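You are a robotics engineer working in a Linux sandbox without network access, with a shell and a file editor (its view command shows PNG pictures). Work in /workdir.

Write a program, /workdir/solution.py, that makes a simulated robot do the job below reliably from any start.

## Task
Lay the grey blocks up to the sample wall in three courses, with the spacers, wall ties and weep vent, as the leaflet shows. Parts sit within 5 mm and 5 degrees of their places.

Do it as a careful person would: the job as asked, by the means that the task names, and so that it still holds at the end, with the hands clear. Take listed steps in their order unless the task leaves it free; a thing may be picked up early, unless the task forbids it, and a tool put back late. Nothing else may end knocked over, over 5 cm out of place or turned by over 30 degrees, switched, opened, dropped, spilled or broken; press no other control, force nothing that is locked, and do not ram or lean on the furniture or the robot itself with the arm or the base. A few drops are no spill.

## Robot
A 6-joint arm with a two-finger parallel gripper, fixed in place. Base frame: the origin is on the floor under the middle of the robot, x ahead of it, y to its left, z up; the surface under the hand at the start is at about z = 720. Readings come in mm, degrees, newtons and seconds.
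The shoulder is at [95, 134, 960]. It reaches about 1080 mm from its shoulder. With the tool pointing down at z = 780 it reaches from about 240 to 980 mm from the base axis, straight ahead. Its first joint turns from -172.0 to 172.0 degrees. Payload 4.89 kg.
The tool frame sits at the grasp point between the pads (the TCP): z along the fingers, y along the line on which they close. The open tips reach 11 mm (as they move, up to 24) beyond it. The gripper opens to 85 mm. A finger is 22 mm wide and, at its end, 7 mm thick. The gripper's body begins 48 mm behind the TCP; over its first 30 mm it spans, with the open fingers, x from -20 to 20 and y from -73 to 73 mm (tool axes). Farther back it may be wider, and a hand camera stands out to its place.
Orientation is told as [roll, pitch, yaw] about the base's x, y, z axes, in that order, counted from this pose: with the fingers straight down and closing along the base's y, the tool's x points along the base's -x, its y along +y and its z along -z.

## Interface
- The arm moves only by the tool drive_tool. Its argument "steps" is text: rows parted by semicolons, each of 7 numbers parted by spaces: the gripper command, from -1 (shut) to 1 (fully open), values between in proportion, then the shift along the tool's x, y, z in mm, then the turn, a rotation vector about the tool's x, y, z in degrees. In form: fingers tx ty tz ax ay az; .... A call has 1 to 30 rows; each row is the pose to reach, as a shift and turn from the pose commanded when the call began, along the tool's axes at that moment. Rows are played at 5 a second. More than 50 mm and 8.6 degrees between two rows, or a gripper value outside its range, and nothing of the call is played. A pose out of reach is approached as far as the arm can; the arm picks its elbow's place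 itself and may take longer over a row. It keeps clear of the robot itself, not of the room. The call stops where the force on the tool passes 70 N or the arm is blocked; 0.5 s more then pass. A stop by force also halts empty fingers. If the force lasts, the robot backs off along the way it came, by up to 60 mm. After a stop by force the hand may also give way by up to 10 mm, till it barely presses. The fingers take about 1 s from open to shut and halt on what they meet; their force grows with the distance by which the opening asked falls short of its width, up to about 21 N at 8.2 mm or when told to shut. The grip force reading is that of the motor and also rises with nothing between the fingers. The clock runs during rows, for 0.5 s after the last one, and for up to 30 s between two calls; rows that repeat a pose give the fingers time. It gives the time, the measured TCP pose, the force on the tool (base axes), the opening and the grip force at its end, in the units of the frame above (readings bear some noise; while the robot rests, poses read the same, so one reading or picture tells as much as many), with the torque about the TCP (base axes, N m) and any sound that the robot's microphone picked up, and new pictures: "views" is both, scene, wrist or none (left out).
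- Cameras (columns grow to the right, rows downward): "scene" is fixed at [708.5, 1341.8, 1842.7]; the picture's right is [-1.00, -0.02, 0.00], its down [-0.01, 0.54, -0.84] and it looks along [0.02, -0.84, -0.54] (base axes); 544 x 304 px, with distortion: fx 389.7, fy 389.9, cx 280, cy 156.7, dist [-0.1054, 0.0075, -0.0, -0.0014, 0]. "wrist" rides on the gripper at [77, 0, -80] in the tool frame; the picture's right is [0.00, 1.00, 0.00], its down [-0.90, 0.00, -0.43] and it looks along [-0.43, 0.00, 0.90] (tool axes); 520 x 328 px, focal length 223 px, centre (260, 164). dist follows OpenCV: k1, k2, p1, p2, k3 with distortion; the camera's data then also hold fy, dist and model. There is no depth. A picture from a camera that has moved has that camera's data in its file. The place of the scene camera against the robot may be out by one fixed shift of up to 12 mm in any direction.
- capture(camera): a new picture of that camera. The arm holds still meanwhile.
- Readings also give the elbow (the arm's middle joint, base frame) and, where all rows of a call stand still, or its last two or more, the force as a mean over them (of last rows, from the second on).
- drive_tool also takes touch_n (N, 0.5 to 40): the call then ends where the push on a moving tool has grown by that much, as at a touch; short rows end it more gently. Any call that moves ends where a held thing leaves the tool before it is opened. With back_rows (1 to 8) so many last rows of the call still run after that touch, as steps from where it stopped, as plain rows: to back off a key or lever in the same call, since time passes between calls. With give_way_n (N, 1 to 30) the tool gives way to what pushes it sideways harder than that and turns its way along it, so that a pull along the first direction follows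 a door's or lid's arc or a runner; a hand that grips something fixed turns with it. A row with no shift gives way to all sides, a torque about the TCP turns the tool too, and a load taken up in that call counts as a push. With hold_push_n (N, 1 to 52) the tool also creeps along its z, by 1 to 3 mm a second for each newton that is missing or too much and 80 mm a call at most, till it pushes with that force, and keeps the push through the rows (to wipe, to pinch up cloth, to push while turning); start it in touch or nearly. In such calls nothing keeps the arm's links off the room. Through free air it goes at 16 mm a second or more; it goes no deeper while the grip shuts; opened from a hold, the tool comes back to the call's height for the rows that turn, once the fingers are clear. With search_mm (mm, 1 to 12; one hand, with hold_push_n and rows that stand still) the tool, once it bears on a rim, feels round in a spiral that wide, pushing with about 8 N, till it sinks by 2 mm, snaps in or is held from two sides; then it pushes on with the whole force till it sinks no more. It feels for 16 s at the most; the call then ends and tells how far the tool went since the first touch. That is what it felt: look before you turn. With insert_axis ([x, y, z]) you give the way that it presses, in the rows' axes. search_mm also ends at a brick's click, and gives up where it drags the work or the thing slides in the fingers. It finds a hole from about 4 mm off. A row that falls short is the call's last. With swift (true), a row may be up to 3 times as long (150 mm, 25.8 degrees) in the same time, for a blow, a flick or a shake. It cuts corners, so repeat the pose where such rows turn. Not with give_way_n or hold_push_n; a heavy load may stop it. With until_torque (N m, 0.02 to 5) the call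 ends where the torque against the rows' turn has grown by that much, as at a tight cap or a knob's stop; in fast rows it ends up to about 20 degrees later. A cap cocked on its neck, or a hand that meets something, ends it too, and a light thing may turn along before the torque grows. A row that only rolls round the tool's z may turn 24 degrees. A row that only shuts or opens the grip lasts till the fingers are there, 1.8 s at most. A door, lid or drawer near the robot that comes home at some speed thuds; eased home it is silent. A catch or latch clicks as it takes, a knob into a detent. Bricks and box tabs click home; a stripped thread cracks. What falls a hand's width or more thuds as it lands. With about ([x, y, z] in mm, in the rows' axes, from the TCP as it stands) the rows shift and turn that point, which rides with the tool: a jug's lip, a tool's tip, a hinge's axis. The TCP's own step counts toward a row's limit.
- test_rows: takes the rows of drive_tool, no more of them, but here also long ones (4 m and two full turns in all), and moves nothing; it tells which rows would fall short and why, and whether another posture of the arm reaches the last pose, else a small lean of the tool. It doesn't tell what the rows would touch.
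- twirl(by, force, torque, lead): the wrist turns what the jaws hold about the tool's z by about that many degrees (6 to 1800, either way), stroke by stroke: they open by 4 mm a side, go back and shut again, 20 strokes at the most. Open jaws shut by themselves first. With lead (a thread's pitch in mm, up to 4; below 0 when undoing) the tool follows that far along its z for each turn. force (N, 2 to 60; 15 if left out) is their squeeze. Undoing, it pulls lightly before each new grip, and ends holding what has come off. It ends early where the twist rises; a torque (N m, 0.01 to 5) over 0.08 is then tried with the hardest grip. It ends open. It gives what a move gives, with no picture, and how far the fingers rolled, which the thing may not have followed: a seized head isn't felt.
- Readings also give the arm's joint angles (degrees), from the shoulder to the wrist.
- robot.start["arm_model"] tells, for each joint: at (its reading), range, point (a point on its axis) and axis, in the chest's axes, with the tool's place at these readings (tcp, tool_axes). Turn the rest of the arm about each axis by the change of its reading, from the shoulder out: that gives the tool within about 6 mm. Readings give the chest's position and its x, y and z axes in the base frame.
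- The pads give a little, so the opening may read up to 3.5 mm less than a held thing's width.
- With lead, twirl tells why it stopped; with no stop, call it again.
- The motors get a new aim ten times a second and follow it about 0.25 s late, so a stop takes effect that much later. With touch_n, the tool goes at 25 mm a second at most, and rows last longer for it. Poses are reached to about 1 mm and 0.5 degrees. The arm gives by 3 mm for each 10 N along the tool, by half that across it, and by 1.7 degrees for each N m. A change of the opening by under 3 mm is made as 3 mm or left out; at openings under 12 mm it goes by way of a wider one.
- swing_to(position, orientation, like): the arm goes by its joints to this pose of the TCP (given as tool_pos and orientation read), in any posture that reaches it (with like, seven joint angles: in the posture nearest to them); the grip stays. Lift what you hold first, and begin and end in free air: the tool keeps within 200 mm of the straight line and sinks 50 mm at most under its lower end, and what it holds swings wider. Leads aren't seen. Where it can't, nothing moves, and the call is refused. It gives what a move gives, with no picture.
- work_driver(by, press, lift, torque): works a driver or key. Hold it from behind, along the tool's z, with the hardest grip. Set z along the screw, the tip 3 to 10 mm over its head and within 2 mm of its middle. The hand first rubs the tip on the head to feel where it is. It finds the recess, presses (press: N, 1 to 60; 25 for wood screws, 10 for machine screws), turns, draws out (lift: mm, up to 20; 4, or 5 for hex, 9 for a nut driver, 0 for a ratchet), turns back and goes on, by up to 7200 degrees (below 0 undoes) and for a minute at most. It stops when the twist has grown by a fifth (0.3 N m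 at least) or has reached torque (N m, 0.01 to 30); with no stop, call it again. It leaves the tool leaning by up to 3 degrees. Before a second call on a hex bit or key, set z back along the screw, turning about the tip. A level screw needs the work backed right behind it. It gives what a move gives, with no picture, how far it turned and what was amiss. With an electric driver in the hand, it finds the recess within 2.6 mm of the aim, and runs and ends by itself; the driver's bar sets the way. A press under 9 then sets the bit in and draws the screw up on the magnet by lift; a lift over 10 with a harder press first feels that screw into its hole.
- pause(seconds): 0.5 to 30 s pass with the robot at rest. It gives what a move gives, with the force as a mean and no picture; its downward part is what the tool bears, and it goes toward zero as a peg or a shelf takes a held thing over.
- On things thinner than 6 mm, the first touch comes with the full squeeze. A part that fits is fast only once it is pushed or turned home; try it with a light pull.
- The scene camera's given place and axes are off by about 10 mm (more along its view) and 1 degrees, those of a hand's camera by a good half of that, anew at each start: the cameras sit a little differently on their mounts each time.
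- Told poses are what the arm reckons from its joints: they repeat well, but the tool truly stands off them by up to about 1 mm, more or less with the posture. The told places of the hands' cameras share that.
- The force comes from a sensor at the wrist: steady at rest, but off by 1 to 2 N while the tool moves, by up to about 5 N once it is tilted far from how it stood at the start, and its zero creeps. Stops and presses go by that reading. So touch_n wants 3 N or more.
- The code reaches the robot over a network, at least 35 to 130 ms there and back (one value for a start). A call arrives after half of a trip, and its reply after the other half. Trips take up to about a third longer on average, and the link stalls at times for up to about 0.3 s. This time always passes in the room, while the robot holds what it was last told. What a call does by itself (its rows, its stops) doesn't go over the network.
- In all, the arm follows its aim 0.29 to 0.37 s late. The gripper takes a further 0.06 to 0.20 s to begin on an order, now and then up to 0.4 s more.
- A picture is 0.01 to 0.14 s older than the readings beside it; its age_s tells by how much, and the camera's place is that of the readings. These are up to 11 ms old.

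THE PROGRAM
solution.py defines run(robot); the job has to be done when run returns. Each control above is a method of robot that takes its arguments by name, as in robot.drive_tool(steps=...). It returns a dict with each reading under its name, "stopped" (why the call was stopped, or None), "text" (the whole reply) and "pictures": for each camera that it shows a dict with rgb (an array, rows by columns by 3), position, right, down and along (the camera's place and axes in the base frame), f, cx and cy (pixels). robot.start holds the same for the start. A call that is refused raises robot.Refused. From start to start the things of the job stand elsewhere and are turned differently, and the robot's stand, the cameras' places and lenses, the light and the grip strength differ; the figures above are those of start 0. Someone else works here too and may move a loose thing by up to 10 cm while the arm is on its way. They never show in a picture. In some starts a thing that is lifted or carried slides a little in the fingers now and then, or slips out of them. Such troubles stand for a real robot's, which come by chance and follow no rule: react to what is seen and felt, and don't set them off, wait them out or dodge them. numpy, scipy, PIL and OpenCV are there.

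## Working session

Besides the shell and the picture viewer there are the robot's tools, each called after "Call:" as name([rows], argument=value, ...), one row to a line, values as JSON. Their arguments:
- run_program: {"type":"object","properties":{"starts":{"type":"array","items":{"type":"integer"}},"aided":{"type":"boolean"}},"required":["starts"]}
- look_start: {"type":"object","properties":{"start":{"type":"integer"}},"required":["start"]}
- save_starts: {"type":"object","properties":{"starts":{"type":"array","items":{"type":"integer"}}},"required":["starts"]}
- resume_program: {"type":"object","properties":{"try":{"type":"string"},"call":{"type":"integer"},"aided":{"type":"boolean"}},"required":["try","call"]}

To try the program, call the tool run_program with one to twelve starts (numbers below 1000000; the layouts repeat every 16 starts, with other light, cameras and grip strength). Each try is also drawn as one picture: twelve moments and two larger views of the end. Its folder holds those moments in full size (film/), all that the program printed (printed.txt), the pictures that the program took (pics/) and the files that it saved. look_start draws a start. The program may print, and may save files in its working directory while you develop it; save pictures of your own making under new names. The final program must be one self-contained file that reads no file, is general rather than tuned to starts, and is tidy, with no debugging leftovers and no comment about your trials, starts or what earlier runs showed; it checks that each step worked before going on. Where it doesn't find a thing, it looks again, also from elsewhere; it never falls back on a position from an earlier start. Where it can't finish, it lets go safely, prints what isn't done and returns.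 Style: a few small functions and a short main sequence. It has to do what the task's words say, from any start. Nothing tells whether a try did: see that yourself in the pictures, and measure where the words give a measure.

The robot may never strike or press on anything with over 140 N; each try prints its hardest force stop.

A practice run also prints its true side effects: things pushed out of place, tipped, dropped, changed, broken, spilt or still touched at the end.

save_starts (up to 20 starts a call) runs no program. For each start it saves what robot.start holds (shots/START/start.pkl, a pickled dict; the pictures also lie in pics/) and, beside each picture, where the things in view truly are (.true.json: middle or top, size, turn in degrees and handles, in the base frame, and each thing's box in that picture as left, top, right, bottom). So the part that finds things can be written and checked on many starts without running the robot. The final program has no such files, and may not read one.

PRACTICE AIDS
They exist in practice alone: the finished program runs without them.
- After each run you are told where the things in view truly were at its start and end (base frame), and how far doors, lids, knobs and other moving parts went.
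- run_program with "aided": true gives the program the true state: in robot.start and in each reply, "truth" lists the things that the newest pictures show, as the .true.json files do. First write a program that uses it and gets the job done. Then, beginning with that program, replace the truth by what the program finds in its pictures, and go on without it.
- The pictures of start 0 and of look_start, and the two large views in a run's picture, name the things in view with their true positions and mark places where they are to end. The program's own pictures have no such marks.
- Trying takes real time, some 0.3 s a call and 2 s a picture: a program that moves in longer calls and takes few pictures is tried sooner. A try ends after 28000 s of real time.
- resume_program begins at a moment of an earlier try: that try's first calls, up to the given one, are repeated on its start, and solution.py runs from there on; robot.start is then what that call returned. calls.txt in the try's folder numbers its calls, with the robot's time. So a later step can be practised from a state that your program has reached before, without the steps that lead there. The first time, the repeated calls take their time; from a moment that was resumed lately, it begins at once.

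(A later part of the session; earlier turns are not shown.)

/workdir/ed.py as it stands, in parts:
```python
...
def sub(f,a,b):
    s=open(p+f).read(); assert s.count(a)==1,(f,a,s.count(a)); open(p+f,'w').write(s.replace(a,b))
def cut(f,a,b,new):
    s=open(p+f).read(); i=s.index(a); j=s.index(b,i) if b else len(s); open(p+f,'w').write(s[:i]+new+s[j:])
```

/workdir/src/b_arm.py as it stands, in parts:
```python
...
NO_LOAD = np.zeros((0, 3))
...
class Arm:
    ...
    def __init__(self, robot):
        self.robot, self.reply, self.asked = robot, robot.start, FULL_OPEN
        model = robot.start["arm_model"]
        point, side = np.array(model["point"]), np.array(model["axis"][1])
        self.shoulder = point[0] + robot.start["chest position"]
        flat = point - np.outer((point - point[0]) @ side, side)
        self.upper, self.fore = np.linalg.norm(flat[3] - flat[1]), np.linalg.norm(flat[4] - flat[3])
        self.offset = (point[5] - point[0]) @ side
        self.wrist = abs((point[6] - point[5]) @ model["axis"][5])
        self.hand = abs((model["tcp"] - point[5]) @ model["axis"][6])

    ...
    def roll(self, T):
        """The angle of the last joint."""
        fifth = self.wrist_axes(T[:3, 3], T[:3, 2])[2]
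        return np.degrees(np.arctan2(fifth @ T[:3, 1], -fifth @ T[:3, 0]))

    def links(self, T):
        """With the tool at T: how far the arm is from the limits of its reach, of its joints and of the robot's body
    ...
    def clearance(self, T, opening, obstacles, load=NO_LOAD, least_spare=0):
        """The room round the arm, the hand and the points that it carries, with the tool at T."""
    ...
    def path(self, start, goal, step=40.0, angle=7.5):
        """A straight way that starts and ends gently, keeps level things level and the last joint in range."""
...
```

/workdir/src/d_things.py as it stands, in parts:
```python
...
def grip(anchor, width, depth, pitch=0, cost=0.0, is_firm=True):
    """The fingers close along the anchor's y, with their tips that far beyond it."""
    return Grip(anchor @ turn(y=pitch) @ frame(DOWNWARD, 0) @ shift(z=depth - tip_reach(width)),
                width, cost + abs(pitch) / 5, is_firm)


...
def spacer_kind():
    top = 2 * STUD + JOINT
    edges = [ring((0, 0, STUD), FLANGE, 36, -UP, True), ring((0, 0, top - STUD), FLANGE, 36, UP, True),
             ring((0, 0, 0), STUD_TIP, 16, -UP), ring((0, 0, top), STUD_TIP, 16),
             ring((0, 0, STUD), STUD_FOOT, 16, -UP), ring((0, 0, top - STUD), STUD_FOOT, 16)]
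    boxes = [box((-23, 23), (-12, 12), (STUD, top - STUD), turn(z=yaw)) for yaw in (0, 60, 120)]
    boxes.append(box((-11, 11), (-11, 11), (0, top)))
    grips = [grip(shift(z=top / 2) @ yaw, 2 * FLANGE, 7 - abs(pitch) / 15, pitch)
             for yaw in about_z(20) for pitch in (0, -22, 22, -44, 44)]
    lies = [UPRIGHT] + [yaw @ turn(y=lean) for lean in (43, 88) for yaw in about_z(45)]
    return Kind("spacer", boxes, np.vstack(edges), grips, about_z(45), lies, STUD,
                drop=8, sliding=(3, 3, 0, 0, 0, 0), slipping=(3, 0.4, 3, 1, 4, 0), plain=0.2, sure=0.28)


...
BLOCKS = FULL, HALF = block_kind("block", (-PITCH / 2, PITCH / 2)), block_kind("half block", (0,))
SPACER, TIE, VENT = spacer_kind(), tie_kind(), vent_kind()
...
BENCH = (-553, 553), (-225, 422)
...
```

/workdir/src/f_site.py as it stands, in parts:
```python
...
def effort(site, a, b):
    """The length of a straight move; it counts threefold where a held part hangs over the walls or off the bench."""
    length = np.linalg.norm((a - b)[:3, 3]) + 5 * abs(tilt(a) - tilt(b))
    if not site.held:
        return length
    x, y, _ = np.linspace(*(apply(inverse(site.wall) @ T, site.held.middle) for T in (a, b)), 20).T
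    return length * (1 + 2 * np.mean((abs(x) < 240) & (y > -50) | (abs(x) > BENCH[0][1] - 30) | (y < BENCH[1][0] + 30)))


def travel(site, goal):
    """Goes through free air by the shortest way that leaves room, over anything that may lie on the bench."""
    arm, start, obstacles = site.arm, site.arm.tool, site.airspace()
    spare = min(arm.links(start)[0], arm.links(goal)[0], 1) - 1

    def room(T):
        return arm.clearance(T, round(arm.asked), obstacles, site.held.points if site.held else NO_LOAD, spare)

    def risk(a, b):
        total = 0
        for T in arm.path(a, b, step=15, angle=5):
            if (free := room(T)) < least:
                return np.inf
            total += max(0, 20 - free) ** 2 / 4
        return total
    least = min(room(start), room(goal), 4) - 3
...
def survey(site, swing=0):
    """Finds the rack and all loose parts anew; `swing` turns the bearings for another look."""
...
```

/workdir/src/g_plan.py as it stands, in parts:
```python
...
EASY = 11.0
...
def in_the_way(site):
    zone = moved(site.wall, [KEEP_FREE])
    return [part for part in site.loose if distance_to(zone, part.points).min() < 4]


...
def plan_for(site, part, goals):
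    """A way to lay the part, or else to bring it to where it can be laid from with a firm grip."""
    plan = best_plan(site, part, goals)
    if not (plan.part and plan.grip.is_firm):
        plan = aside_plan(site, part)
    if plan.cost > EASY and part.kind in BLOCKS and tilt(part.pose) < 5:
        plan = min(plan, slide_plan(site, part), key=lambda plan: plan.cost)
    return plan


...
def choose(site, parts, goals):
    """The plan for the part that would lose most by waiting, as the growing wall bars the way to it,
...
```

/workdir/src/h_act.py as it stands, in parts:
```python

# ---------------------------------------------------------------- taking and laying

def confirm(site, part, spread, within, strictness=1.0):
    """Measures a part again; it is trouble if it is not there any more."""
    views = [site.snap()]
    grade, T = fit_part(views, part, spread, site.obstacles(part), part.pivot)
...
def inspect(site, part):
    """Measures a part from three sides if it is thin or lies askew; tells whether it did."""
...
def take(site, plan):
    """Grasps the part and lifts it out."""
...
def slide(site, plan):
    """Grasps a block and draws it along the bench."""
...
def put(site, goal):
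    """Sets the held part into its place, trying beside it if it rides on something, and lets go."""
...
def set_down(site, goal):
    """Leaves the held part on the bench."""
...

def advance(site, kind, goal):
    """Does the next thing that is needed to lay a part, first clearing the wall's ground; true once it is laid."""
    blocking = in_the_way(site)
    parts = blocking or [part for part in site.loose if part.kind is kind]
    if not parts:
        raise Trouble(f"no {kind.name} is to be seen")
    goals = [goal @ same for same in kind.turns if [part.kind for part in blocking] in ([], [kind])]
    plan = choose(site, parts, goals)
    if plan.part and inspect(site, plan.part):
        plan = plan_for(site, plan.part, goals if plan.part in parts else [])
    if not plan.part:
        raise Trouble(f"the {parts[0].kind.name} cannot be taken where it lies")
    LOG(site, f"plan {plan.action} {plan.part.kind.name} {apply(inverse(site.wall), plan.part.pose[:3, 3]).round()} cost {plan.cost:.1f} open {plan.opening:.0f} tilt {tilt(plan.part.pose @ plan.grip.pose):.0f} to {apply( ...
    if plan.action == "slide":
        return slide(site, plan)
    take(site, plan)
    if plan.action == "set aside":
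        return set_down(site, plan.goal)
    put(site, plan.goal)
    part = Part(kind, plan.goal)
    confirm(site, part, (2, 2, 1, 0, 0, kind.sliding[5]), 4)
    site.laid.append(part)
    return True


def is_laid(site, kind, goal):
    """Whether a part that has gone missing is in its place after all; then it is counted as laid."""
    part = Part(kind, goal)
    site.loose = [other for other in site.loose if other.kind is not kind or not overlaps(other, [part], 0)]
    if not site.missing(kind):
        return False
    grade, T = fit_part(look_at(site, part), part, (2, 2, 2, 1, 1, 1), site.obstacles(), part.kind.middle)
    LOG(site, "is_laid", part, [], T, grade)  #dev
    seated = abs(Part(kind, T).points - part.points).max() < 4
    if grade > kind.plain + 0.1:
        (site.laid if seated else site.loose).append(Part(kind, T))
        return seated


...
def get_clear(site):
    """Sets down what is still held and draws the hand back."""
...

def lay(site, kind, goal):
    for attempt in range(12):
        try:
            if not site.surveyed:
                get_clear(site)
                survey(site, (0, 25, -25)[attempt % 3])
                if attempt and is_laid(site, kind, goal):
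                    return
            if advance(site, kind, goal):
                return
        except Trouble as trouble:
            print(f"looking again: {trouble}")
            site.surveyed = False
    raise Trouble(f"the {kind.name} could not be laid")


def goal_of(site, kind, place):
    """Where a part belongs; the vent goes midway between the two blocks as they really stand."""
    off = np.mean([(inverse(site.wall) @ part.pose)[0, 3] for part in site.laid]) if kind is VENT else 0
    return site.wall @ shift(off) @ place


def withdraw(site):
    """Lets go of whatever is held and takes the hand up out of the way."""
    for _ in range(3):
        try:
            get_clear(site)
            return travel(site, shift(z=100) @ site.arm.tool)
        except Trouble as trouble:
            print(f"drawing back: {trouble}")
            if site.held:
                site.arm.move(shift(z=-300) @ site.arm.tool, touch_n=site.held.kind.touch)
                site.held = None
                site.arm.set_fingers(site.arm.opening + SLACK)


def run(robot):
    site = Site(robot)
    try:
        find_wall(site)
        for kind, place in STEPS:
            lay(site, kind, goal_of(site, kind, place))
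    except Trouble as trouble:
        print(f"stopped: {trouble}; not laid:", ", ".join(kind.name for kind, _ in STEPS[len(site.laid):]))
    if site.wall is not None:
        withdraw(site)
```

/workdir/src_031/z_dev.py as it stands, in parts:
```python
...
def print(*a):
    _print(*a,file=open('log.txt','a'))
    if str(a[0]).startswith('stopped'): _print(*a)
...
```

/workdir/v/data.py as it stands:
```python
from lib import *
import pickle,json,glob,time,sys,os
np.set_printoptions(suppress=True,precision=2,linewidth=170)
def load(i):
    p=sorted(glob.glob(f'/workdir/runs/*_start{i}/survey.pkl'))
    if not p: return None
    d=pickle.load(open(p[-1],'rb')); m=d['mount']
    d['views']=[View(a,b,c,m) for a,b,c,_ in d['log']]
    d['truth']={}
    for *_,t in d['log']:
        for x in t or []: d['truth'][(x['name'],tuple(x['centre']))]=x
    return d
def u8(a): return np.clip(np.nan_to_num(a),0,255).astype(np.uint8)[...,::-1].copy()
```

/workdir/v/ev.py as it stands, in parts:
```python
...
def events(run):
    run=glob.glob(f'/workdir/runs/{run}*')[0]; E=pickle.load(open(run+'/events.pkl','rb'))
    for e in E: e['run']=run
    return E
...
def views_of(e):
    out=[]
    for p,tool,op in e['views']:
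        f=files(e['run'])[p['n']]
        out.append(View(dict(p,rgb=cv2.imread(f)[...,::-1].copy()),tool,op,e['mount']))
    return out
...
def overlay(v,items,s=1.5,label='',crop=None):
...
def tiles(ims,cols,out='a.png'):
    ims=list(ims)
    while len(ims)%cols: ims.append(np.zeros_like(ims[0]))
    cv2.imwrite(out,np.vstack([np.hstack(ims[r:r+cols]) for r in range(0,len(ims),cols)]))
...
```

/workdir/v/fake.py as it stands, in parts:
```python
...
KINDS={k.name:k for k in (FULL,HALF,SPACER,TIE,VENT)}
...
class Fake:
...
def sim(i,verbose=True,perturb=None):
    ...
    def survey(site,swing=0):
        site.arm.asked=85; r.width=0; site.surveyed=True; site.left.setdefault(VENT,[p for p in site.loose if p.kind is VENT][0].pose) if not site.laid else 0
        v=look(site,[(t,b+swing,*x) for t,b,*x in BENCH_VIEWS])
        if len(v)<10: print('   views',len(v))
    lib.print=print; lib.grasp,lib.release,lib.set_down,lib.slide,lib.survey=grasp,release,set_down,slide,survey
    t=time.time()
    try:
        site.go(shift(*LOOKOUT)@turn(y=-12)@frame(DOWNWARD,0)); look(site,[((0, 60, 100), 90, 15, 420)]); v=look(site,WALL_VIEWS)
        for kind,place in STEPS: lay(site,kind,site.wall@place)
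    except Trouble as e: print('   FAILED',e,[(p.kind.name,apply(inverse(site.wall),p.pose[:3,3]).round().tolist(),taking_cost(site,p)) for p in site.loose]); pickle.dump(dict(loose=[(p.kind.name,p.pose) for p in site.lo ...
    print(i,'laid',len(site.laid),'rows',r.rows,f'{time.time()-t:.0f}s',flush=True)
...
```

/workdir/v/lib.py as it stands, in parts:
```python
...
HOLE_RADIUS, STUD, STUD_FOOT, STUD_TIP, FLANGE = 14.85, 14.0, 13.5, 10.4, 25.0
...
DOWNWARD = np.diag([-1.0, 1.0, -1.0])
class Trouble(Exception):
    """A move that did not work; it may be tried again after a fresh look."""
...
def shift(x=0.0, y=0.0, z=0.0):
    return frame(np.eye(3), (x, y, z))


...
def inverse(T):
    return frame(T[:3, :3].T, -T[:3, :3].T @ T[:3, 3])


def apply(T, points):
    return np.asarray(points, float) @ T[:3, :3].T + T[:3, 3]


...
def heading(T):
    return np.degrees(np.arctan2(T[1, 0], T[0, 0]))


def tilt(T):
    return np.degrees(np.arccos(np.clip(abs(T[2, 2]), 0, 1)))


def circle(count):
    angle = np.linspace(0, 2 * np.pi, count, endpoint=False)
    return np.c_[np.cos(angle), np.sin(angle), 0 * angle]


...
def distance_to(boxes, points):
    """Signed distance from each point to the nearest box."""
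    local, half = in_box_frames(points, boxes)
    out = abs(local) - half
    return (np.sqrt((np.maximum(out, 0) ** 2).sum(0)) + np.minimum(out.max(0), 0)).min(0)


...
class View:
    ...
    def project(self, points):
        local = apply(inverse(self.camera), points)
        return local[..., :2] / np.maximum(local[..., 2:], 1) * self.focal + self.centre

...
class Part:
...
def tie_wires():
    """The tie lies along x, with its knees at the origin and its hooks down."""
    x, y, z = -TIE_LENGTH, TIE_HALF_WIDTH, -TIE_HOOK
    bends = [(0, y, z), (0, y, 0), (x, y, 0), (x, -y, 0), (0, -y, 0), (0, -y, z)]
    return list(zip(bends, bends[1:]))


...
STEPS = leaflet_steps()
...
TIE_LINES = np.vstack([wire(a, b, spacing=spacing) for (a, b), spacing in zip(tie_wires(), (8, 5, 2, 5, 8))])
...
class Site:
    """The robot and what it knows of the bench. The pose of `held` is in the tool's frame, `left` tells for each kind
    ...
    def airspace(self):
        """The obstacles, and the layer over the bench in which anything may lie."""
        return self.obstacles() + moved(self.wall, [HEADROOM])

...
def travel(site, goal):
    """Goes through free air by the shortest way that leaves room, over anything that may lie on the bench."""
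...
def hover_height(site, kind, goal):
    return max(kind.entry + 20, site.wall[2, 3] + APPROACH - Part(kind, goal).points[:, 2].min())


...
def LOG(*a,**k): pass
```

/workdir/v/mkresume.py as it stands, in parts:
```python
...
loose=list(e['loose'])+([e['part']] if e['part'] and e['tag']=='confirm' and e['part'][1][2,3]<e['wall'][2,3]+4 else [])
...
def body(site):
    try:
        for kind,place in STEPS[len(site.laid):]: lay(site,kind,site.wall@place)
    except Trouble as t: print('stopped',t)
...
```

View /workdir/runs/033_start100/film.png

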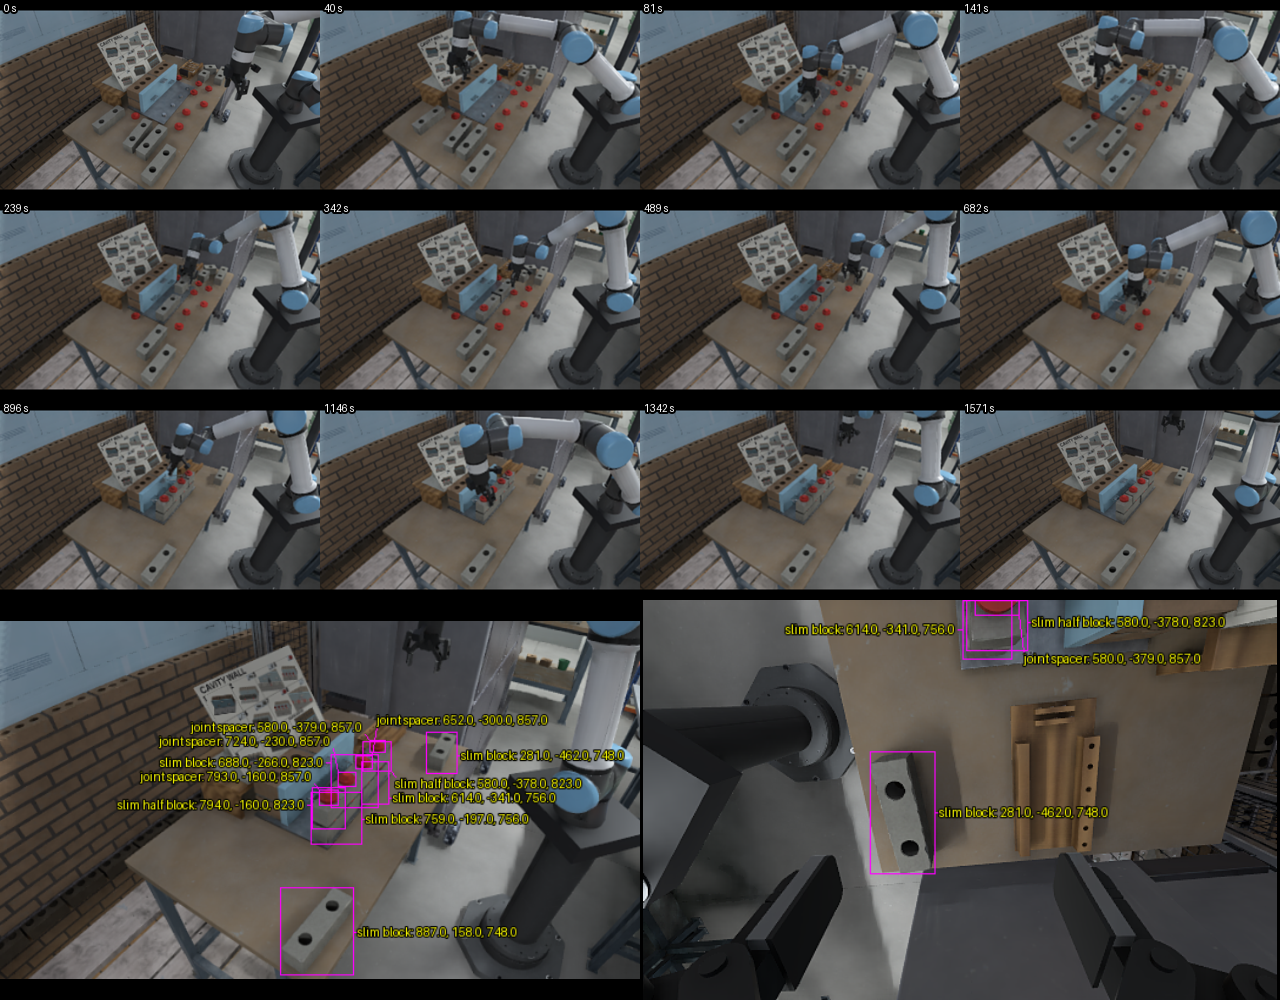

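```bash
cd /workdir/v && cat > t45.py <<'EOF'
from fake import *
from ev import events,views_of
run,n=sys.argv[1],int(sys.argv[2])
E=events(run); e=[e for e in E if e['n']==n][0]
r=Fake(int(run.split('start')[1])%16); site=Site(r); r.site=site; site.wall=e['wall']; site.rack=e['rack']; site.mount=e['mount']
site.loose=[Part(KINDS[n],T) for n,T in e['loose']]; site.laid=[Part(KINDS[n],T) for n,T in e['laid']]
print(len(site.laid),len(site.loose)); kind=KINDS[e['part'][0]]; w=int(sys.argv[3])
tool=e['views'][0][1]; W=inverse(site.wall)
T=shift(z=70)@tool
site.arm.reply=r.r=dict(r.r,tool_pos=T[:3,3],orientation=Rotation.from_matrix(T[:3,:3]@DOWNWARD.T).as_euler('xyz',degrees=True),opening=w)
site.arm.asked=0; site.held=Part(kind,inverse(tool)@e['T']); print(site.held.pose.round(2))
goal=site.wall@STEPS[len(site.laid)][1]
G=shift(z=hover_height(site,kind,goal))@goal@inverse(site.held.pose)
ob=site.airspace()
def go(*stops):
    k=0
    for a,b in zip((site.arm.tool,*stops),stops):
        print('leg')
        for T in site.arm.path(a,b,28):
            k+=1; H=W@T@site.held.pose
            print(k,H[:3,3].round(),(H@kind.middle)[:3,3].round(),round(heading(H)),'load',round(distance_to(ob,apply(T,site.held.points)).min(),1),'hand',round(site.arm.clearance(T,w,ob),1),round(site.arm.links(T)[0],1),round(site.arm.roll(T)))
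site.go=go
travel(site,G)
EOF
python3 t45.py 033_start100 411 36; sed -n '411,418p' ../runs/033_start100/calls.txt; cat > t46.py <<'EOF'
from ev import *
E=events('033_start100'); ims=[]
for n in (436,456):
    e=[e for e in E if e['n']==n][0]; V=views_of(e); T=[T for k,T in e['loose'] if k=='tie'][0]
    print((inverse(e['wall'])@T).round(2)); print(apply(inverse(e['wall'])@T,[a for a,b in tie_wires()]+[tie_wires()[-1][1]]).round())
    for v in V:
        c=v.project(apply(e['wall'],(0,70,50)))
        if 40<c[0]<480 and 30<c[1]<300:
            ims.append(cv2.getRectSubPix(overlay(v,[(TIE_LINES,T,(255,0,255))],2.5),(420,420),tuple(map(float,c*2.5))))
tiles(ims[:9],3)
EOF
python3 t46.py
```

```text
16 2
[[ -0.97   0.    -0.26 -34.59]
 [  0.     1.    -0.    -0.43]
 [  0.26  -0.01  -0.97  17.71]
 [  0.     0.     0.     1.  ]]
leg
1 [523. 207. 110.] [501. 167. 108.] 62 load 19.5 hand 12.6 71.5 2
2 [517. 188. 126.] [495. 148. 124.] 62 load 35.3 hand 19.2 71.5 2
3 [511. 169. 142.] [490. 129. 139.] 62 load 43.5 hand 25.8 71.6 2
4 [508. 159. 150.] [487. 119. 147.] 62 load 49.7 hand 29.1 71.7 2
5 [508. 159. 150.] [487. 119. 147.] 62 load 49.7 hand 29.1 71.7 2
leg
6 [496. 152. 152.] [475. 112. 149.] 62 load 61.1 hand 38.8 71.8 2
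7 [471. 138. 156.] [452.  98. 153.] 64 load 65.1 hand 58.0 72.2 1
8 [447. 125. 160.] [429.  84. 157.] 66 load 69.1 hand 77.0 72.5 1
9 [423. 111. 164.] [405.  69. 161.] 67 load 73.2 hand 90.7 72.8 0
10 [398.  97. 168.] [382.  55. 165.] 69 load 77.2 hand 94.7 73.1 0
11 [374.  83. 172.] [359.  41. 169.] 70 load 81.3 hand 98.6 73.4 0
12 [350.  69. 176.] [336.  26. 172.] 72 load 85.3 hand 102.5 73.6 0
13 [325.  55. 180.] [313.  12. 176.] 73 load 89.3 hand 94.8 73.8 0
14 [301.  41. 184.] [289.  -2. 180.] 75 load 81.3 hand 75.2 73.9 0
15 [277.  27. 188.] [266. -17. 184.] 77 load 63.1 hand 58.7 74.0 0
16 [252.  13. 192.] [243. -31. 188.] 78 load 44.1 hand 48.5 74.0 0
17 [228.  -1. 196.] [220. -45. 192.] 80 load 33.5 hand 46.1 74.0 1
18 [203. -15. 200.] [197. -59. 196.] 81 load 24.6 hand 41.2 74.0 1
19 [179. -29. 204.] [173. -74. 199.] 83 load 21.1 hand 52.2 73.9 2
20 [155. -43. 208.] [150. -88. 203.] 84 load 35.2 hand 67.0 73.7 3
21 [130. -57. 212.] [ 127. -102.  207.] 86 load 50.5 hand 82.8 73.4 4
22 [106. -72. 216.] [ 104. -116.  211.] 88 load 64.4 hand 94.9 73.1 5
23 [ 81. -86. 220.] [  81. -131.  215.] 89 load 74.3 hand 105.8 72.8 6
24 [ 69. -93. 222.] [  69. -138.  217.] 90 load 81.0 hand 113.0 72.5 7
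25 [ 69. -93. 222.] [  69. -138.  217.] 90 load 81.0 hand 113.0 72.5 7
leg
26 [ 65. -81. 220.] [  65. -126.  215.] 90 load 70.6 hand 102.1 72.4 7
27 [ 56. -58. 215.] [  56. -103.  210.] 90 load 49.0 hand 81.2 72.1 8
28 [ 47. -34. 211.] [ 47. -79. 206.] 90 load 30.4 hand 62.0 71.8 8
29 [ 39. -11. 207.] [ 39. -56. 202.] 90 load 18.7 hand 44.2 71.6 9
30 [ 30.  13. 202.] [ 30. -32. 197.] 90 load 14.4 hand 33.5 71.4 9
31 [ 22.  36. 198.] [ 22.  -9. 193.] 90 load 23.0 hand 26.0 71.2 10
32 [ 13.  60. 194.] [ 13.  15. 189.] 90 load 37.1 hand 23.8 71.0 10
33 [  4.  83. 189.] [  4.  38. 184.] 90 load 24.6 hand 36.9 70.8 10
34 [  0.  95. 187.] [  0.  50. 182.] 90 load 17.5 hand 43.7 70.7 11
35 [  0.  95. 187.] [  0.  50. 182.] 90 load 17.5 hand 43.7 70.7 11
411 885.7 s capture
412 887.7 s drive_tool
413 890.2 s drive_tool
414 896.2 s drive_tool
415 897.9 s drive_tool
416 899.5 s drive_tool
417 904.0 s drive_tool
418 904.3 s capture
[[ 0.98  0.2  -0.02 74.51]
 [-0.1   0.55  0.83 89.02]
 [ 0.18 -0.81  0.56 59.82]
 [ 0.    0.    0.    1.  ]]
[[ 78.  73.  30.]
 [ 78.  98.  47.]
 [-27. 109.  28.]
 [-33.  91.  54.]
 [ 71.  80.  73.]
 [ 72.  55.  56.]]
[[ 0.92  0.39 -0.01 71.03]
 [-0.21  0.52  0.83 84.79]
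 [ 0.33 -0.77  0.56 66.19]
 [ 0.    0.    0.    1.  ]]
[[ 78.  68.  37.]
 [ 77.  93.  54.]
 [-22. 115.  19.]
 [-34.  99.  44.]
 [ 65.  77.  78.]
 [ 65.  51.  61.]]
```

View /workdir/v/a.png

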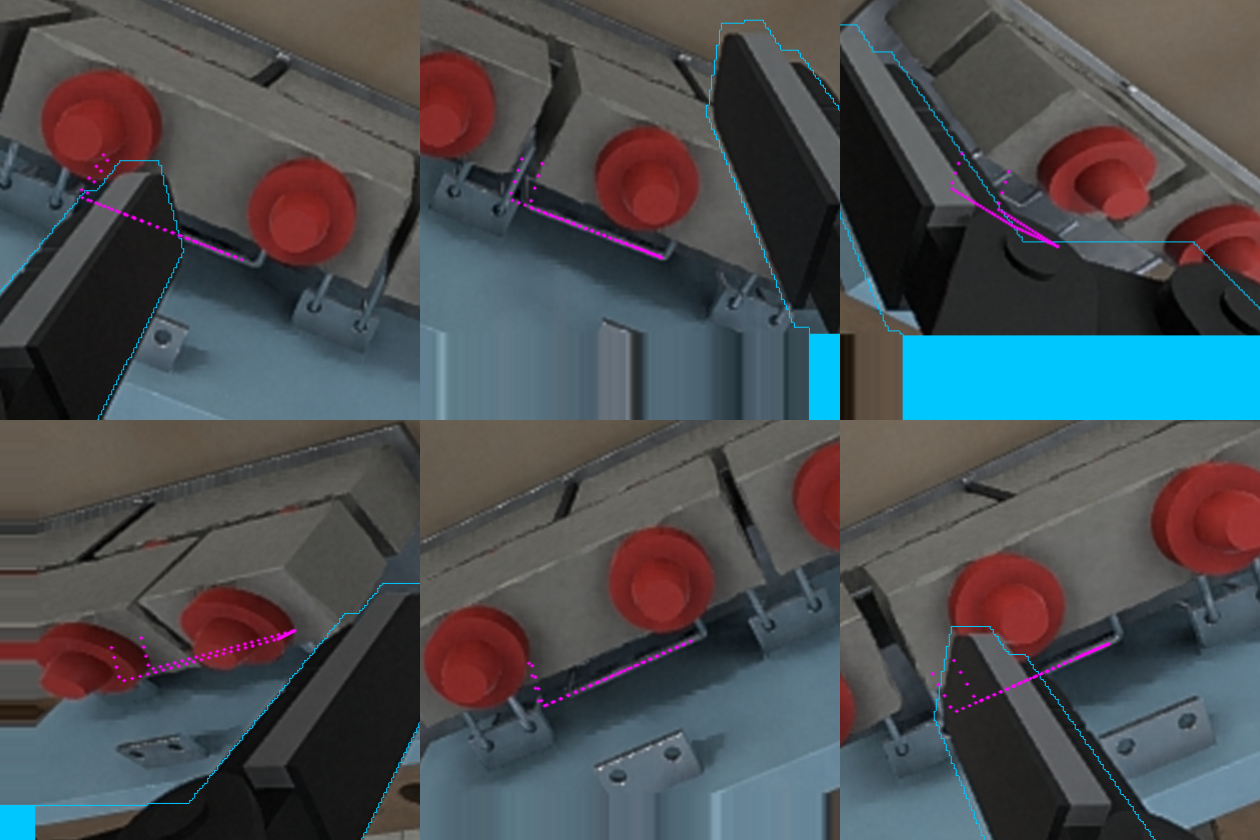

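```bash
cd /workdir/v && ls ../runs/033_start100/film; cat > t47.py <<'EOF'
from ev import *
import json
E=events('033_start100'); W=E[0]['wall']
f=glob.glob('../runs/033_start100/film/*896s.png')[0]; im=cv2.imread(f); print(im.shape)
c=json.load(open('../runs/033_start100/pics/000_scene.json')); print(c)
R=np.array([c['right'],c['down'],c['along']]); s=im.shape[1]/544
K=np.array([[c['f'],0,c['cx']],[0,c.get('fy',c['f']),c['cy']],[0,0,1]])
im=cv2.resize(im,None,fx=2.5/s,fy=2.5/s,interpolation=cv2.INTER_CUBIC)
for p in ((69,-130,235),(0,58,200),(0,95,134),(100,58,200)):
    q=cv2.projectPoints((R@(apply(W,p)-c['position']))[None],np.zeros(3),np.zeros(3),K,np.array(c['dist'],float))[0].ravel()*2.5
    cv2.circle(im,tuple(map(int,q)),4,(0,255,255),-1); cv2.putText(im,str(p),tuple(map(int,q+5)),0,0.4,(0,255,255),1)
cv2.imwrite('a.png',im)
EOF
python3 t47.py
```

```text
00_0s.png
01_40s.png
02_81s.png
03_141s.png
04_239s.png
05_342s.png
06_489s.png
07_682s.png
08_896s.png
09_1146s.png
10_1342s.png
11_1571s.png
(400, 640, 3)
{'position': [972.2, 584.9, 1488.2], 'right': [-0.9764, 0.2158, 0.0], 'down': [0.1416, 0.6407, -0.7546], 'along': [-0.1629, -0.7368, -0.6562], 'f': 314.5, 'cx': 280.0, 'cy': 156.7, 'fy': 314.6, 'dist': [-0.1054, 0.0075, -0.0, -0.0014, 0], 'model': 'radial', 'age_s': 0.047}
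```

View /workdir/v/a.png

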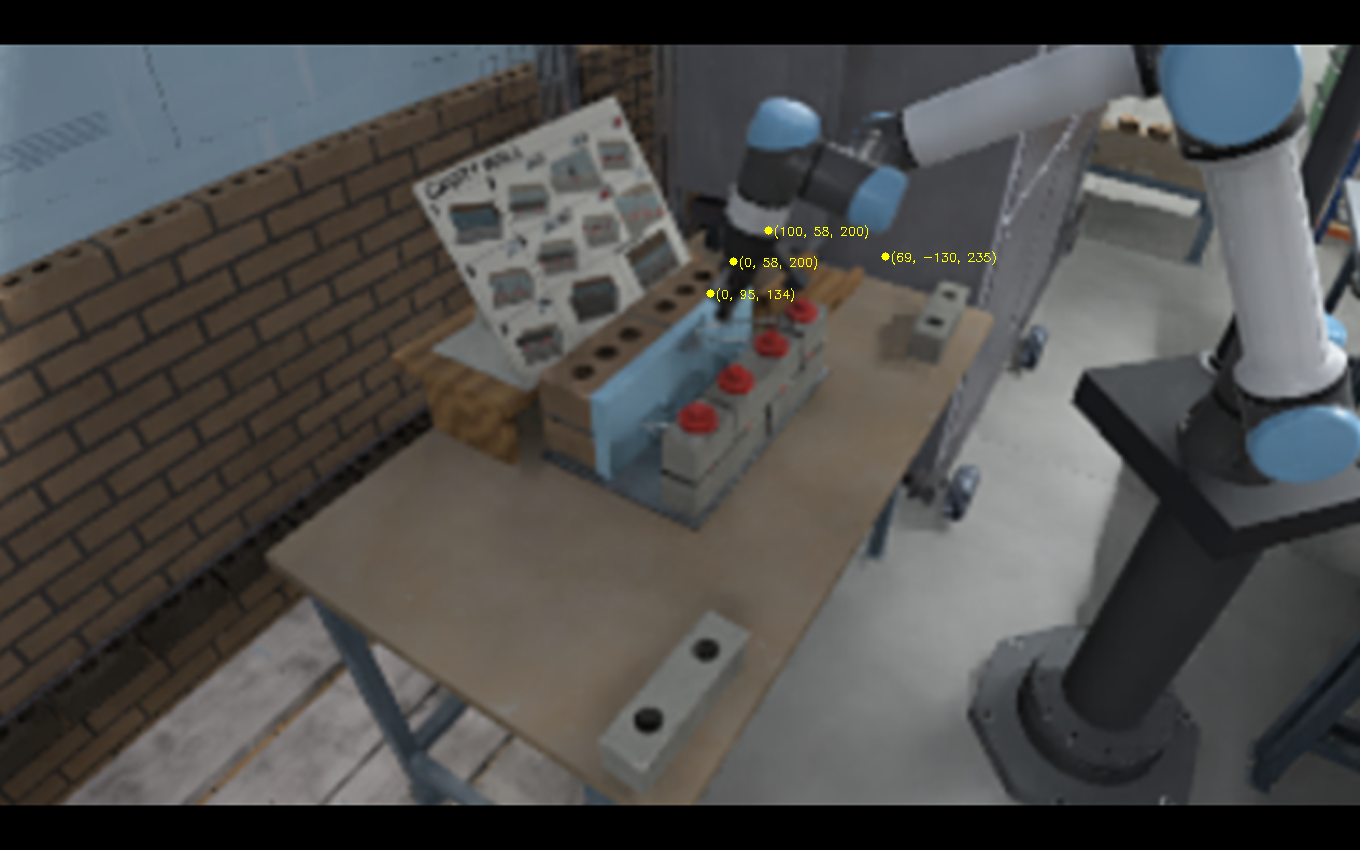

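```bash
cd /workdir && python3 - <<'EOF'
from ed import *
sub('f_site.py','''    spare = min(arm.links(start)[0], arm.links(goal)[0], 1) - 1

    def room(T):
        return arm.clearance(T, round(arm.asked), obstacles, site.held.points if site.held else NO_LOAD, spare)
''','''    opening, load = (arm.opening, site.held.points) if site.held else (arm.asked, NO_LOAD)
    spare = min(arm.links(start)[0], arm.links(goal)[0], 1) - 1

    def room(T):
        return arm.clearance(T, round(opening), obstacles, load, spare)
''')
sub('f_site.py','total += max(0, 20 - free) ** 2 / 4','total += max(0, 22 - free) ** 2')
sub('f_site.py','it counts threefold where','it counts fivefold where')
sub('f_site.py','''    return length * (1 + 2 * np.mean((abs(x) < 240) & (y > -50) | (abs(x) > BENCH[0][1] - 30) | (y < BENCH[1][0] + 30)))''',
'''    over_walls, off_bench = (abs(x) < 240) & (y > -50), (abs(x) > BENCH[0][1] - 30) | (y < BENCH[1][0] + 30)
    return length * (1 + 4 * np.mean(over_walls | off_bench))''')
sub('d_things.py','''    grips = [grip(shift(z=top / 2) @ yaw, 2 * FLANGE, 7 - abs(pitch) / 15, pitch)
             for yaw in about_z(20) for pitch in (0, -22, 22, -44, 44)]''','''    grips = [grip(shift(z=top / 2) @ yaw, 2 * FLANGE, 7 - abs(pitch) / 15, pitch)
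             for yaw in about_z(20) for pitch in (0, -22, 22, -44, 44)]
    grips += [grip(shift(z=top / 2) @ yaw, 2 * FLANGE, 1.5, cost=9) for yaw in about_z(20)]''')
sub('g_plan.py','''    if plan.cost > EASY and part.kind in BLOCKS and tilt(part.pose) < 5:''','''    is_on_bench = tilt(part.pose) < 5 and part.pose[2, 3] < site.wall[2, 3] + 4
    if plan.cost > EASY and part.kind in BLOCKS and is_on_bench:''')
cut('h_act.py','def advance(site, kind, goal):','def is_laid','''def take_down(site):
    """Counts the part that was laid last as loose again, so that it is cleared off the wall."""
    part = site.laid.pop()
    print(f"taking a {part.kind.name} off again to reach behind the wall")
    site.loose.append(part)
    site.left[part.kind] = part.pose


def perform(site, plan):
    LOG(site, f"plan {plan.action} {plan.part.kind.name} {apply(inverse(site.wall), plan.part.pose[:3, 3]).round()} cost {plan.cost:.1f} open {plan.opening:.0f} tilt {tilt(plan.part.pose @ plan.grip.pose):.0f} to {apply(inverse(site.wall), plan.goal[:3, 3]).round()}")  #dev
    if plan.action == "slide":
        slide(site, plan)
    elif plan.action == "set aside":
        take(site, plan)
        set_down(site, plan.goal)
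    else:
        take(site, plan)
        put(site, plan.goal)
        part = Part(plan.part.kind, plan.goal)
        confirm(site, part, (2, 2, 1, 0, 0, part.kind.sliding[5]), 4)
        site.laid.append(part)


def advance(site, kind, goal):
    """Does the next thing that is needed to lay a part, first clearing the wall's ground."""
    blocking = in_the_way(site)
    parts = blocking or [part for part in site.loose if part.kind is kind]
    if not parts:
        raise Trouble(f"no {kind.name} is to be seen")
    goals = [goal @ same for same in kind.turns if [part.kind for part in blocking] in ([], [kind])]
    plan = choose(site, parts, goals)
    part = plan.part or parts[0]
    if inspect(site, part):
        plan = plan_for(site, part, goals if part in parts else [])
    if plan.part:
        perform(site, plan)
    elif in_the_way(site) == [part] and site.laid:
        take_down(site)
    else:
        raise Trouble(f"the {part.kind.name} cannot be taken where it lies")


''')
cut('h_act.py','def lay(site, kind, goal):','def withdraw','''def goal_of(site, kind, place):
    """Where a part belongs; the vent goes midway between the two blocks as they really stand."""
    off = np.mean([(inverse(site.wall) @ part.pose)[0, 3] for part in site.laid]) if kind is VENT else 0
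    return site.wall @ shift(off) @ place


def lay_next(site):
    """Works till the part whose turn it is has been laid, or the wall has had to be taken down by one."""
    done = len(site.laid)
    kind, goal = STEPS[done][0], goal_of(site, *STEPS[done])
    for attempt in range(12 if len(site.tried) < MOST_GRIPS else 0):
        try:
            if not site.surveyed:
                get_clear(site)
                survey(site, (0, 25, -25)[attempt % 3])
                if attempt and is_laid(site, kind, goal):
                    return
            advance(site, kind, goal)
        except Trouble as trouble:
            print(f"looking again: {trouble}")
            site.surveyed = False
        if len(site.laid) != done:
            return
    raise Trouble(f"the {kind.name} could not be laid")


''')
sub('h_act.py','''        for kind, place in STEPS:
            lay(site, kind, goal_of(site, kind, place))''','''        while len(site.laid) < len(STEPS):
            lay_next(site)''')
sub('h_act.py','''# ---------------------------------------------------------------- taking and laying
''','''# ---------------------------------------------------------------- taking and laying

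MOST_GRIPS = 100

''')
import re
p='/workdir/v/mkresume.py'; s=open(p).read()
s=s.replace("for kind,place in STEPS[len(site.laid):]: lay(site,kind,site.wall@place)","while len(site.laid)<19: lay_next(site)"); open(p,'w').write(s)
p='/workdir/v/fake.py'; s=open(p).read()
s=s.replace("for kind,place in STEPS: lay(site,kind,site.wall@place)","while len(site.laid)<19: lay_next(site)"); open(p,'w').write(s)
EOF
./build.sh dev && cd v && python3 t45.py 033_start97 403 56 && python3 t45.py 033_start100 411 36 | tail -32; cat mc.py; cat inject*.py | head -60
```

```text
1659 ../solution.py
18 0
[[ 0.98 -0.   -0.17  8.04]
 [-0.   -1.    0.01 -0.28]
 [-0.17 -0.   -0.98 40.85]
 [ 0.    0.    0.    1.  ]]
leg
1 [-430.   47.   79.] [-430.   47.  108.] 1 load 22.3 hand 42.1 14.6 -53
2 [-415.   33.   98.] [-415.   33.  127.] 1 load 41.1 hand 60.9 31.7 -53
3 [-401.   20.  117.] [-401.   20.  146.] 1 load 59.9 hand 79.8 48.3 -54
4 [-386.    6.  136.] [-386.    6.  165.] 1 load 78.8 hand 92.2 61.6 -54
5 [-371.   -7.  155.] [-371.   -7.  183.] 1 load 75.5 hand 92.1 61.5 -54
6 [-357.  -21.  174.] [-357.  -21.  202.] 1 load 61.0 hand 96.9 61.5 -55
7 [-342.  -34.  192.] [-342.  -34.  221.] 1 load 46.4 hand 106.2 61.4 -55
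8 [-327.  -48.  211.] [-327.  -48.  240.] 1 load 34.1 hand 119.6 61.4 -55
9 [-312.  -61.  230.] [-312.  -61.  259.] 1 load 35.7 hand 118.9 61.3 -56
10 [-298.  -75.  249.] [-298.  -75.  278.] 1 load 52.9 hand 116.6 61.3 -56
11 [-290.  -82.  258.] [-290.  -82.  287.] 1 load 64.1 hand 117.9 61.2 -56
12 [-290.  -82.  258.] [-290.  -82.  287.] 1 load 64.1 hand 117.9 61.2 -56
leg
13 [-277.  -82.  256.] [-277.  -82.  285.] 1 load 62.2 hand 107.2 61.1 -57
14 [-251.  -84.  251.] [-251.  -84.  280.] 1 load 58.6 hand 88.0 60.8 -59
15 [-225.  -85.  247.] [-225.  -85.  275.] 1 load 55.1 hand 73.6 60.6 -61
16 [-199.  -86.  242.] [-199.  -86.  271.] 1 load 51.9 hand 66.8 60.3 -63
17 [-173.  -87.  237.] [-173.  -87.  266.] 0 load 48.9 hand 63.0 60.1 -65
18 [-147.  -88.  233.] [-147.  -88.  261.] 0 load 46.2 hand 59.2 59.8 -67
19 [-120.  -90.  228.] [-120.  -90.  257.] 0 load 44.0 hand 55.6 59.6 -69
20 [-94. -91. 223.] [-94. -91. 252.] 0 load 42.2 hand 52.3 59.3 -71
21 [-68. -92. 219.] [-68. -92. 247.] 0 load 40.9 hand 49.1 59.1 -74
22 [-42. -93. 214.] [-42. -93. 243.] 0 load 40.2 hand 46.3 59.0 -77
23 [-16. -95. 209.] [-16. -95. 238.] 0 load 40.0 hand 43.8 58.8 -79
24 [ 10. -96. 205.] [ 10. -96. 233.] 0 load 40.3 hand 44.1 58.7 -82
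25 [ 36. -97. 200.] [ 36. -97. 229.] 0 load 41.2 hand 49.6 58.7 -85
26 [ 62. -98. 195.] [ 62. -98. 224.] 0 load 42.4 hand 66.3 58.6 -88
27 [ 89. -99. 191.] [ 89. -99. 219.] 0 load 43.6 hand 81.0 58.6 -91
28 [ 102. -100.  188.] [ 102. -100.  217.] 0 load 45.2 hand 82.4 58.7 -93
29 [ 102. -100.  188.] [ 102. -100.  217.] 0 load 45.2 hand 82.4 58.7 -93
leg
30 [105. -90. 185.] [105. -90. 214.] 0 load 36.3 hand 72.1 58.7 -93
31 [113. -69. 179.] [113. -69. 207.] 0 load 24.7 hand 53.2 58.7 -94
32 [117. -58. 175.] [117. -58. 204.] 0 load 25.1 hand 45.3 58.7 -94
33 [117. -58. 175.] [117. -58. 204.] 0 load 25.1 hand 45.3 58.7 -94
leg
34 [114. -48. 175.] [114. -48. 204.] 0 load 21.9 hand 44.9 58.7 -94
35 [109. -29. 175.] [109. -29. 204.] 0 load 17.4 hand 47.4 58.7 -93
36 [104. -10. 175.] [104. -10. 204.] 0 load 12.4 hand 50.9 58.7 -93
37 [102.   0. 175.] [102.   0. 204.] 0 load 9.8 hand 52.6 58.7 -92
38 [102.   0. 175.] [102.   0. 204.] 0 load 9.8 hand 52.6 58.7 -92
7 [385. 122. 161.] [370.  79. 158.] 70 load 70.4 hand 87.7 73.3 0
8 [363. 107. 170.] [349.  64. 167.] 72 load 79.5 hand 96.7 73.5 0
9 [341.  92. 179.] [328.  49. 175.] 73 load 88.5 hand 105.6 73.7 0
10 [319.  78. 188.] [308.  34. 184.] 74 load 93.1 hand 94.4 73.9 0
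11 [298.  63. 197.] [287.  19. 193.] 76 load 86.1 hand 80.1 74.0 0
12 [276.  48. 206.] [266.   4. 202.] 77 load 74.7 hand 72.2 74.1 0
13 [254.  33. 215.] [245. -11. 211.] 79 load 62.9 hand 71.1 74.2 0
14 [232.  19. 224.] [225. -26. 220.] 80 load 62.0 hand 64.0 74.2 1
15 [211.   4. 233.] [204. -41. 229.] 81 load 53.0 hand 67.3 74.1 1
16 [189. -11. 242.] [183. -56. 238.] 83 load 54.1 hand 77.6 74.0 2
17 [167. -26. 251.] [162. -71. 247.] 84 load 63.7 hand 91.0 73.9 2
18 [145. -41. 260.] [142. -86. 256.] 85 load 77.3 hand 107.3 73.7 3
19 [124. -56. 269.] [ 121. -101.  265.] 87 load 92.1 hand 123.1 73.5 4
20 [102. -71. 278.] [ 100. -115.  274.] 88 load 109.4 hand 137.3 73.1 5
21 [ 80. -86. 287.] [  79. -130.  282.] 89 load 120.7 hand 151.3 72.8 6
22 [ 69. -93. 292.] [  69. -138.  287.] 90 load 128.2 hand 159.6 72.5 7
23 [ 69. -93. 292.] [  69. -138.  287.] 90 load 128.2 hand 159.6 72.5 7
leg
24 [ 62. -84. 285.] [  62. -129.  280.] 90 load 117.4 hand 148.9 72.2 7
25 [ 48. -67. 271.] [  48. -112.  266.] 90 load 96.9 hand 128.3 71.6 9
26 [ 35. -49. 257.] [ 35. -94. 252.] 90 load 75.7 hand 106.0 71.1 10
27 [ 21. -32. 243.] [ 21. -76. 238.] 90 load 57.6 hand 85.4 70.6 11
28 [  7. -14. 229.] [  7. -59. 224.] 90 load 43.5 hand 68.3 70.1 12
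29 [  0.  -5. 222.] [  0. -50. 217.] 90 load 37.7 hand 61.4 69.9 12
30 [  0.  -5. 222.] [  0. -50. 217.] 90 load 37.7 hand 61.4 69.9 12
leg
31 [  0.   7. 217.] [  0. -38. 213.] 90 load 34.0 hand 54.0 70.0 12
32 [  0.  32. 209.] [  0. -13. 204.] 90 load 38.6 hand 39.7 70.2 12
33 [  0.  57. 200.] [  0.  12. 195.] 90 load 44.2 hand 33.1 70.5 11
34 [  0.  82. 191.] [  0.  37. 187.] 90 load 26.8 hand 40.1 70.6 11
35 [  0.  95. 187.] [  0.  50. 182.] 90 load 17.5 hand 43.7 70.7 11
36 [  0.  95. 187.] [  0.  50. 182.] 90 load 17.5 hand 43.7 70.7 11
from fake import *
def perturb_with(seed,move):
    def perturb(site):
        g=np.random.default_rng(seed); site.arm.shoulder=site.arm.shoulder+g.normal(0,1.5,3)*[1,1,0.3]
        for p in site.loose:
            if p.kind is not VENT and not (p.kind is TIE and tilt(p.pose)<5): p.pose=shift(*g.normal(0,0.7,2))@p.pose@(turn(z=g.normal(0,0.5)) if p.kind is not TIE else np.eye(4))
        for _ in range(200*move):
            p=site.loose[g.integers(len(site.loose))]
            if p.kind is VENT or (p.kind is TIE and tilt(p.pose)<5): continue
            d=g.uniform(50,100)*unit(np.r_[g.normal(size=2),0]); q=Part(p.kind,shift(*d)@p.pose)
            raised=[b for b in site.obstacles(p) if is_raised(site,b)]; pts=np.vstack([q.points,q.points*[1,1,0]+[0,0,site.wall[2,3]+2]])
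            if distance_to(raised,pts).min()>8 and distance_to(moved(site.wall,[HEADROOM]),q.points*[1,1,0]+[0,0,site.wall[2,3]+28]).max()<-5:
                print('   moved',p.kind.name,apply(inverse(site.wall),p.pose[:3,3]).round(),'->',apply(inverse(site.wall),q.pose[:3,3]).round()); p.pose=q.pose; break
    return perturb
if __name__=='__main__':
    seed,move=int(sys.argv[1]),int(sys.argv[2])
    for i in (map(int,sys.argv[3:]) if sys.argv[3:] else sorted(P)): sim(i,True,perturb_with(seed*100+i,move))

# ---- practice only: lets go of parts on the way, to try the recovery
_G=Site.go; _T=take; _C=carry
_rng=None; _drop=dict(when=None,count=0)
def take(site,plan):
    global _rng
    if _rng is None: _rng=np.random.default_rng(int(abs(site.wall[0,3])*1000)+SEED)
    p=RATE.get(plan.part.kind.name,0)*(0.4 if _drop.get('last') is plan.part.kind and _drop.get('step')==len(site.laid) else 1)
    _drop['when']=(('lift' if _rng.random()<LIFT else 'carry') if _rng.random()<p else None)
    _T(site,plan)
def _go(site,*stops,**o):
    w=_drop['when']
    if site.held and w:
        if w=='carry': _drop['when']='now'; return _G(site,*stops,**o)
        rows=[T for a,b in zip((site.arm.tool,*stops),stops) for T in site.arm.path(a,b,28)]
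        k=len(rows)-_rng.integers(0,3) if w=='lift' else _rng.integers(2,max(3,int(len(rows)*0.7)))
        site.arm.play(rows[:k]); _drop.update(when=None,last=site.held.kind,step=len(site.laid))
        print('INJECT',w,site.held.kind.name,apply(inverse(site.wall)@site.arm.tool,site.held.middle).round())
        site.arm.set_fingers(site.arm.opening+8); raise Trouble('dropped on purpose')
    return _G(site,*stops,**o)
Site.go=_go

# ---- practice only: tips parts over, to try the recovery
_A=advance; _done=set()
def advance(site,kind,goal):
    step=len(site.laid)
    if step in TIPS and step not in _done and not in_the_way(site):
        _done.add(step); rest=TIPS[step]
        for part in [p for p in site.loose if p.kind is kind]:
            room=imagined(site,loose=[p for p in site.loose if p is not part])
            goals=[]
            for x,y in sorted(itertools.product(range(-420,440,40),range(-130,140,40)),key=lambda s:-min(distance_to([b for b in room.obstacles() if is_raised(site,b)],apply(site.wall,[(*s,28)]))[0],95)+abs(s[0])/50)[:10]:
                goals+=[on_bench(site,kind,site.wall@shift(x,y)@yaw@turn(z=20)@rest@inverse(kind.middle)) for yaw in about_z(90)]
            plan=best_plan(site,part,goals)
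            if plan.part:
                if inspect(site,part): plan=best_plan(site,part,goals)
                take(site,plan); carry(site,plan.goal); lower(site,plan.goal); site.arm.set_fingers(85); release(site); site.left[kind]=plan.goal
                print('INJECT tip',kind.name,apply(inverse(site.wall),Part(kind,plan.goal).middle).round()); raise Trouble('dropped on purpose')
        print('INJECT none',kind.name)
    if step>=LAST: raise SystemExit
    return _A(site,kind,goal)
_R=_run
def _run(robot):
    try: _R(robot)
    except SystemExit: pass
```

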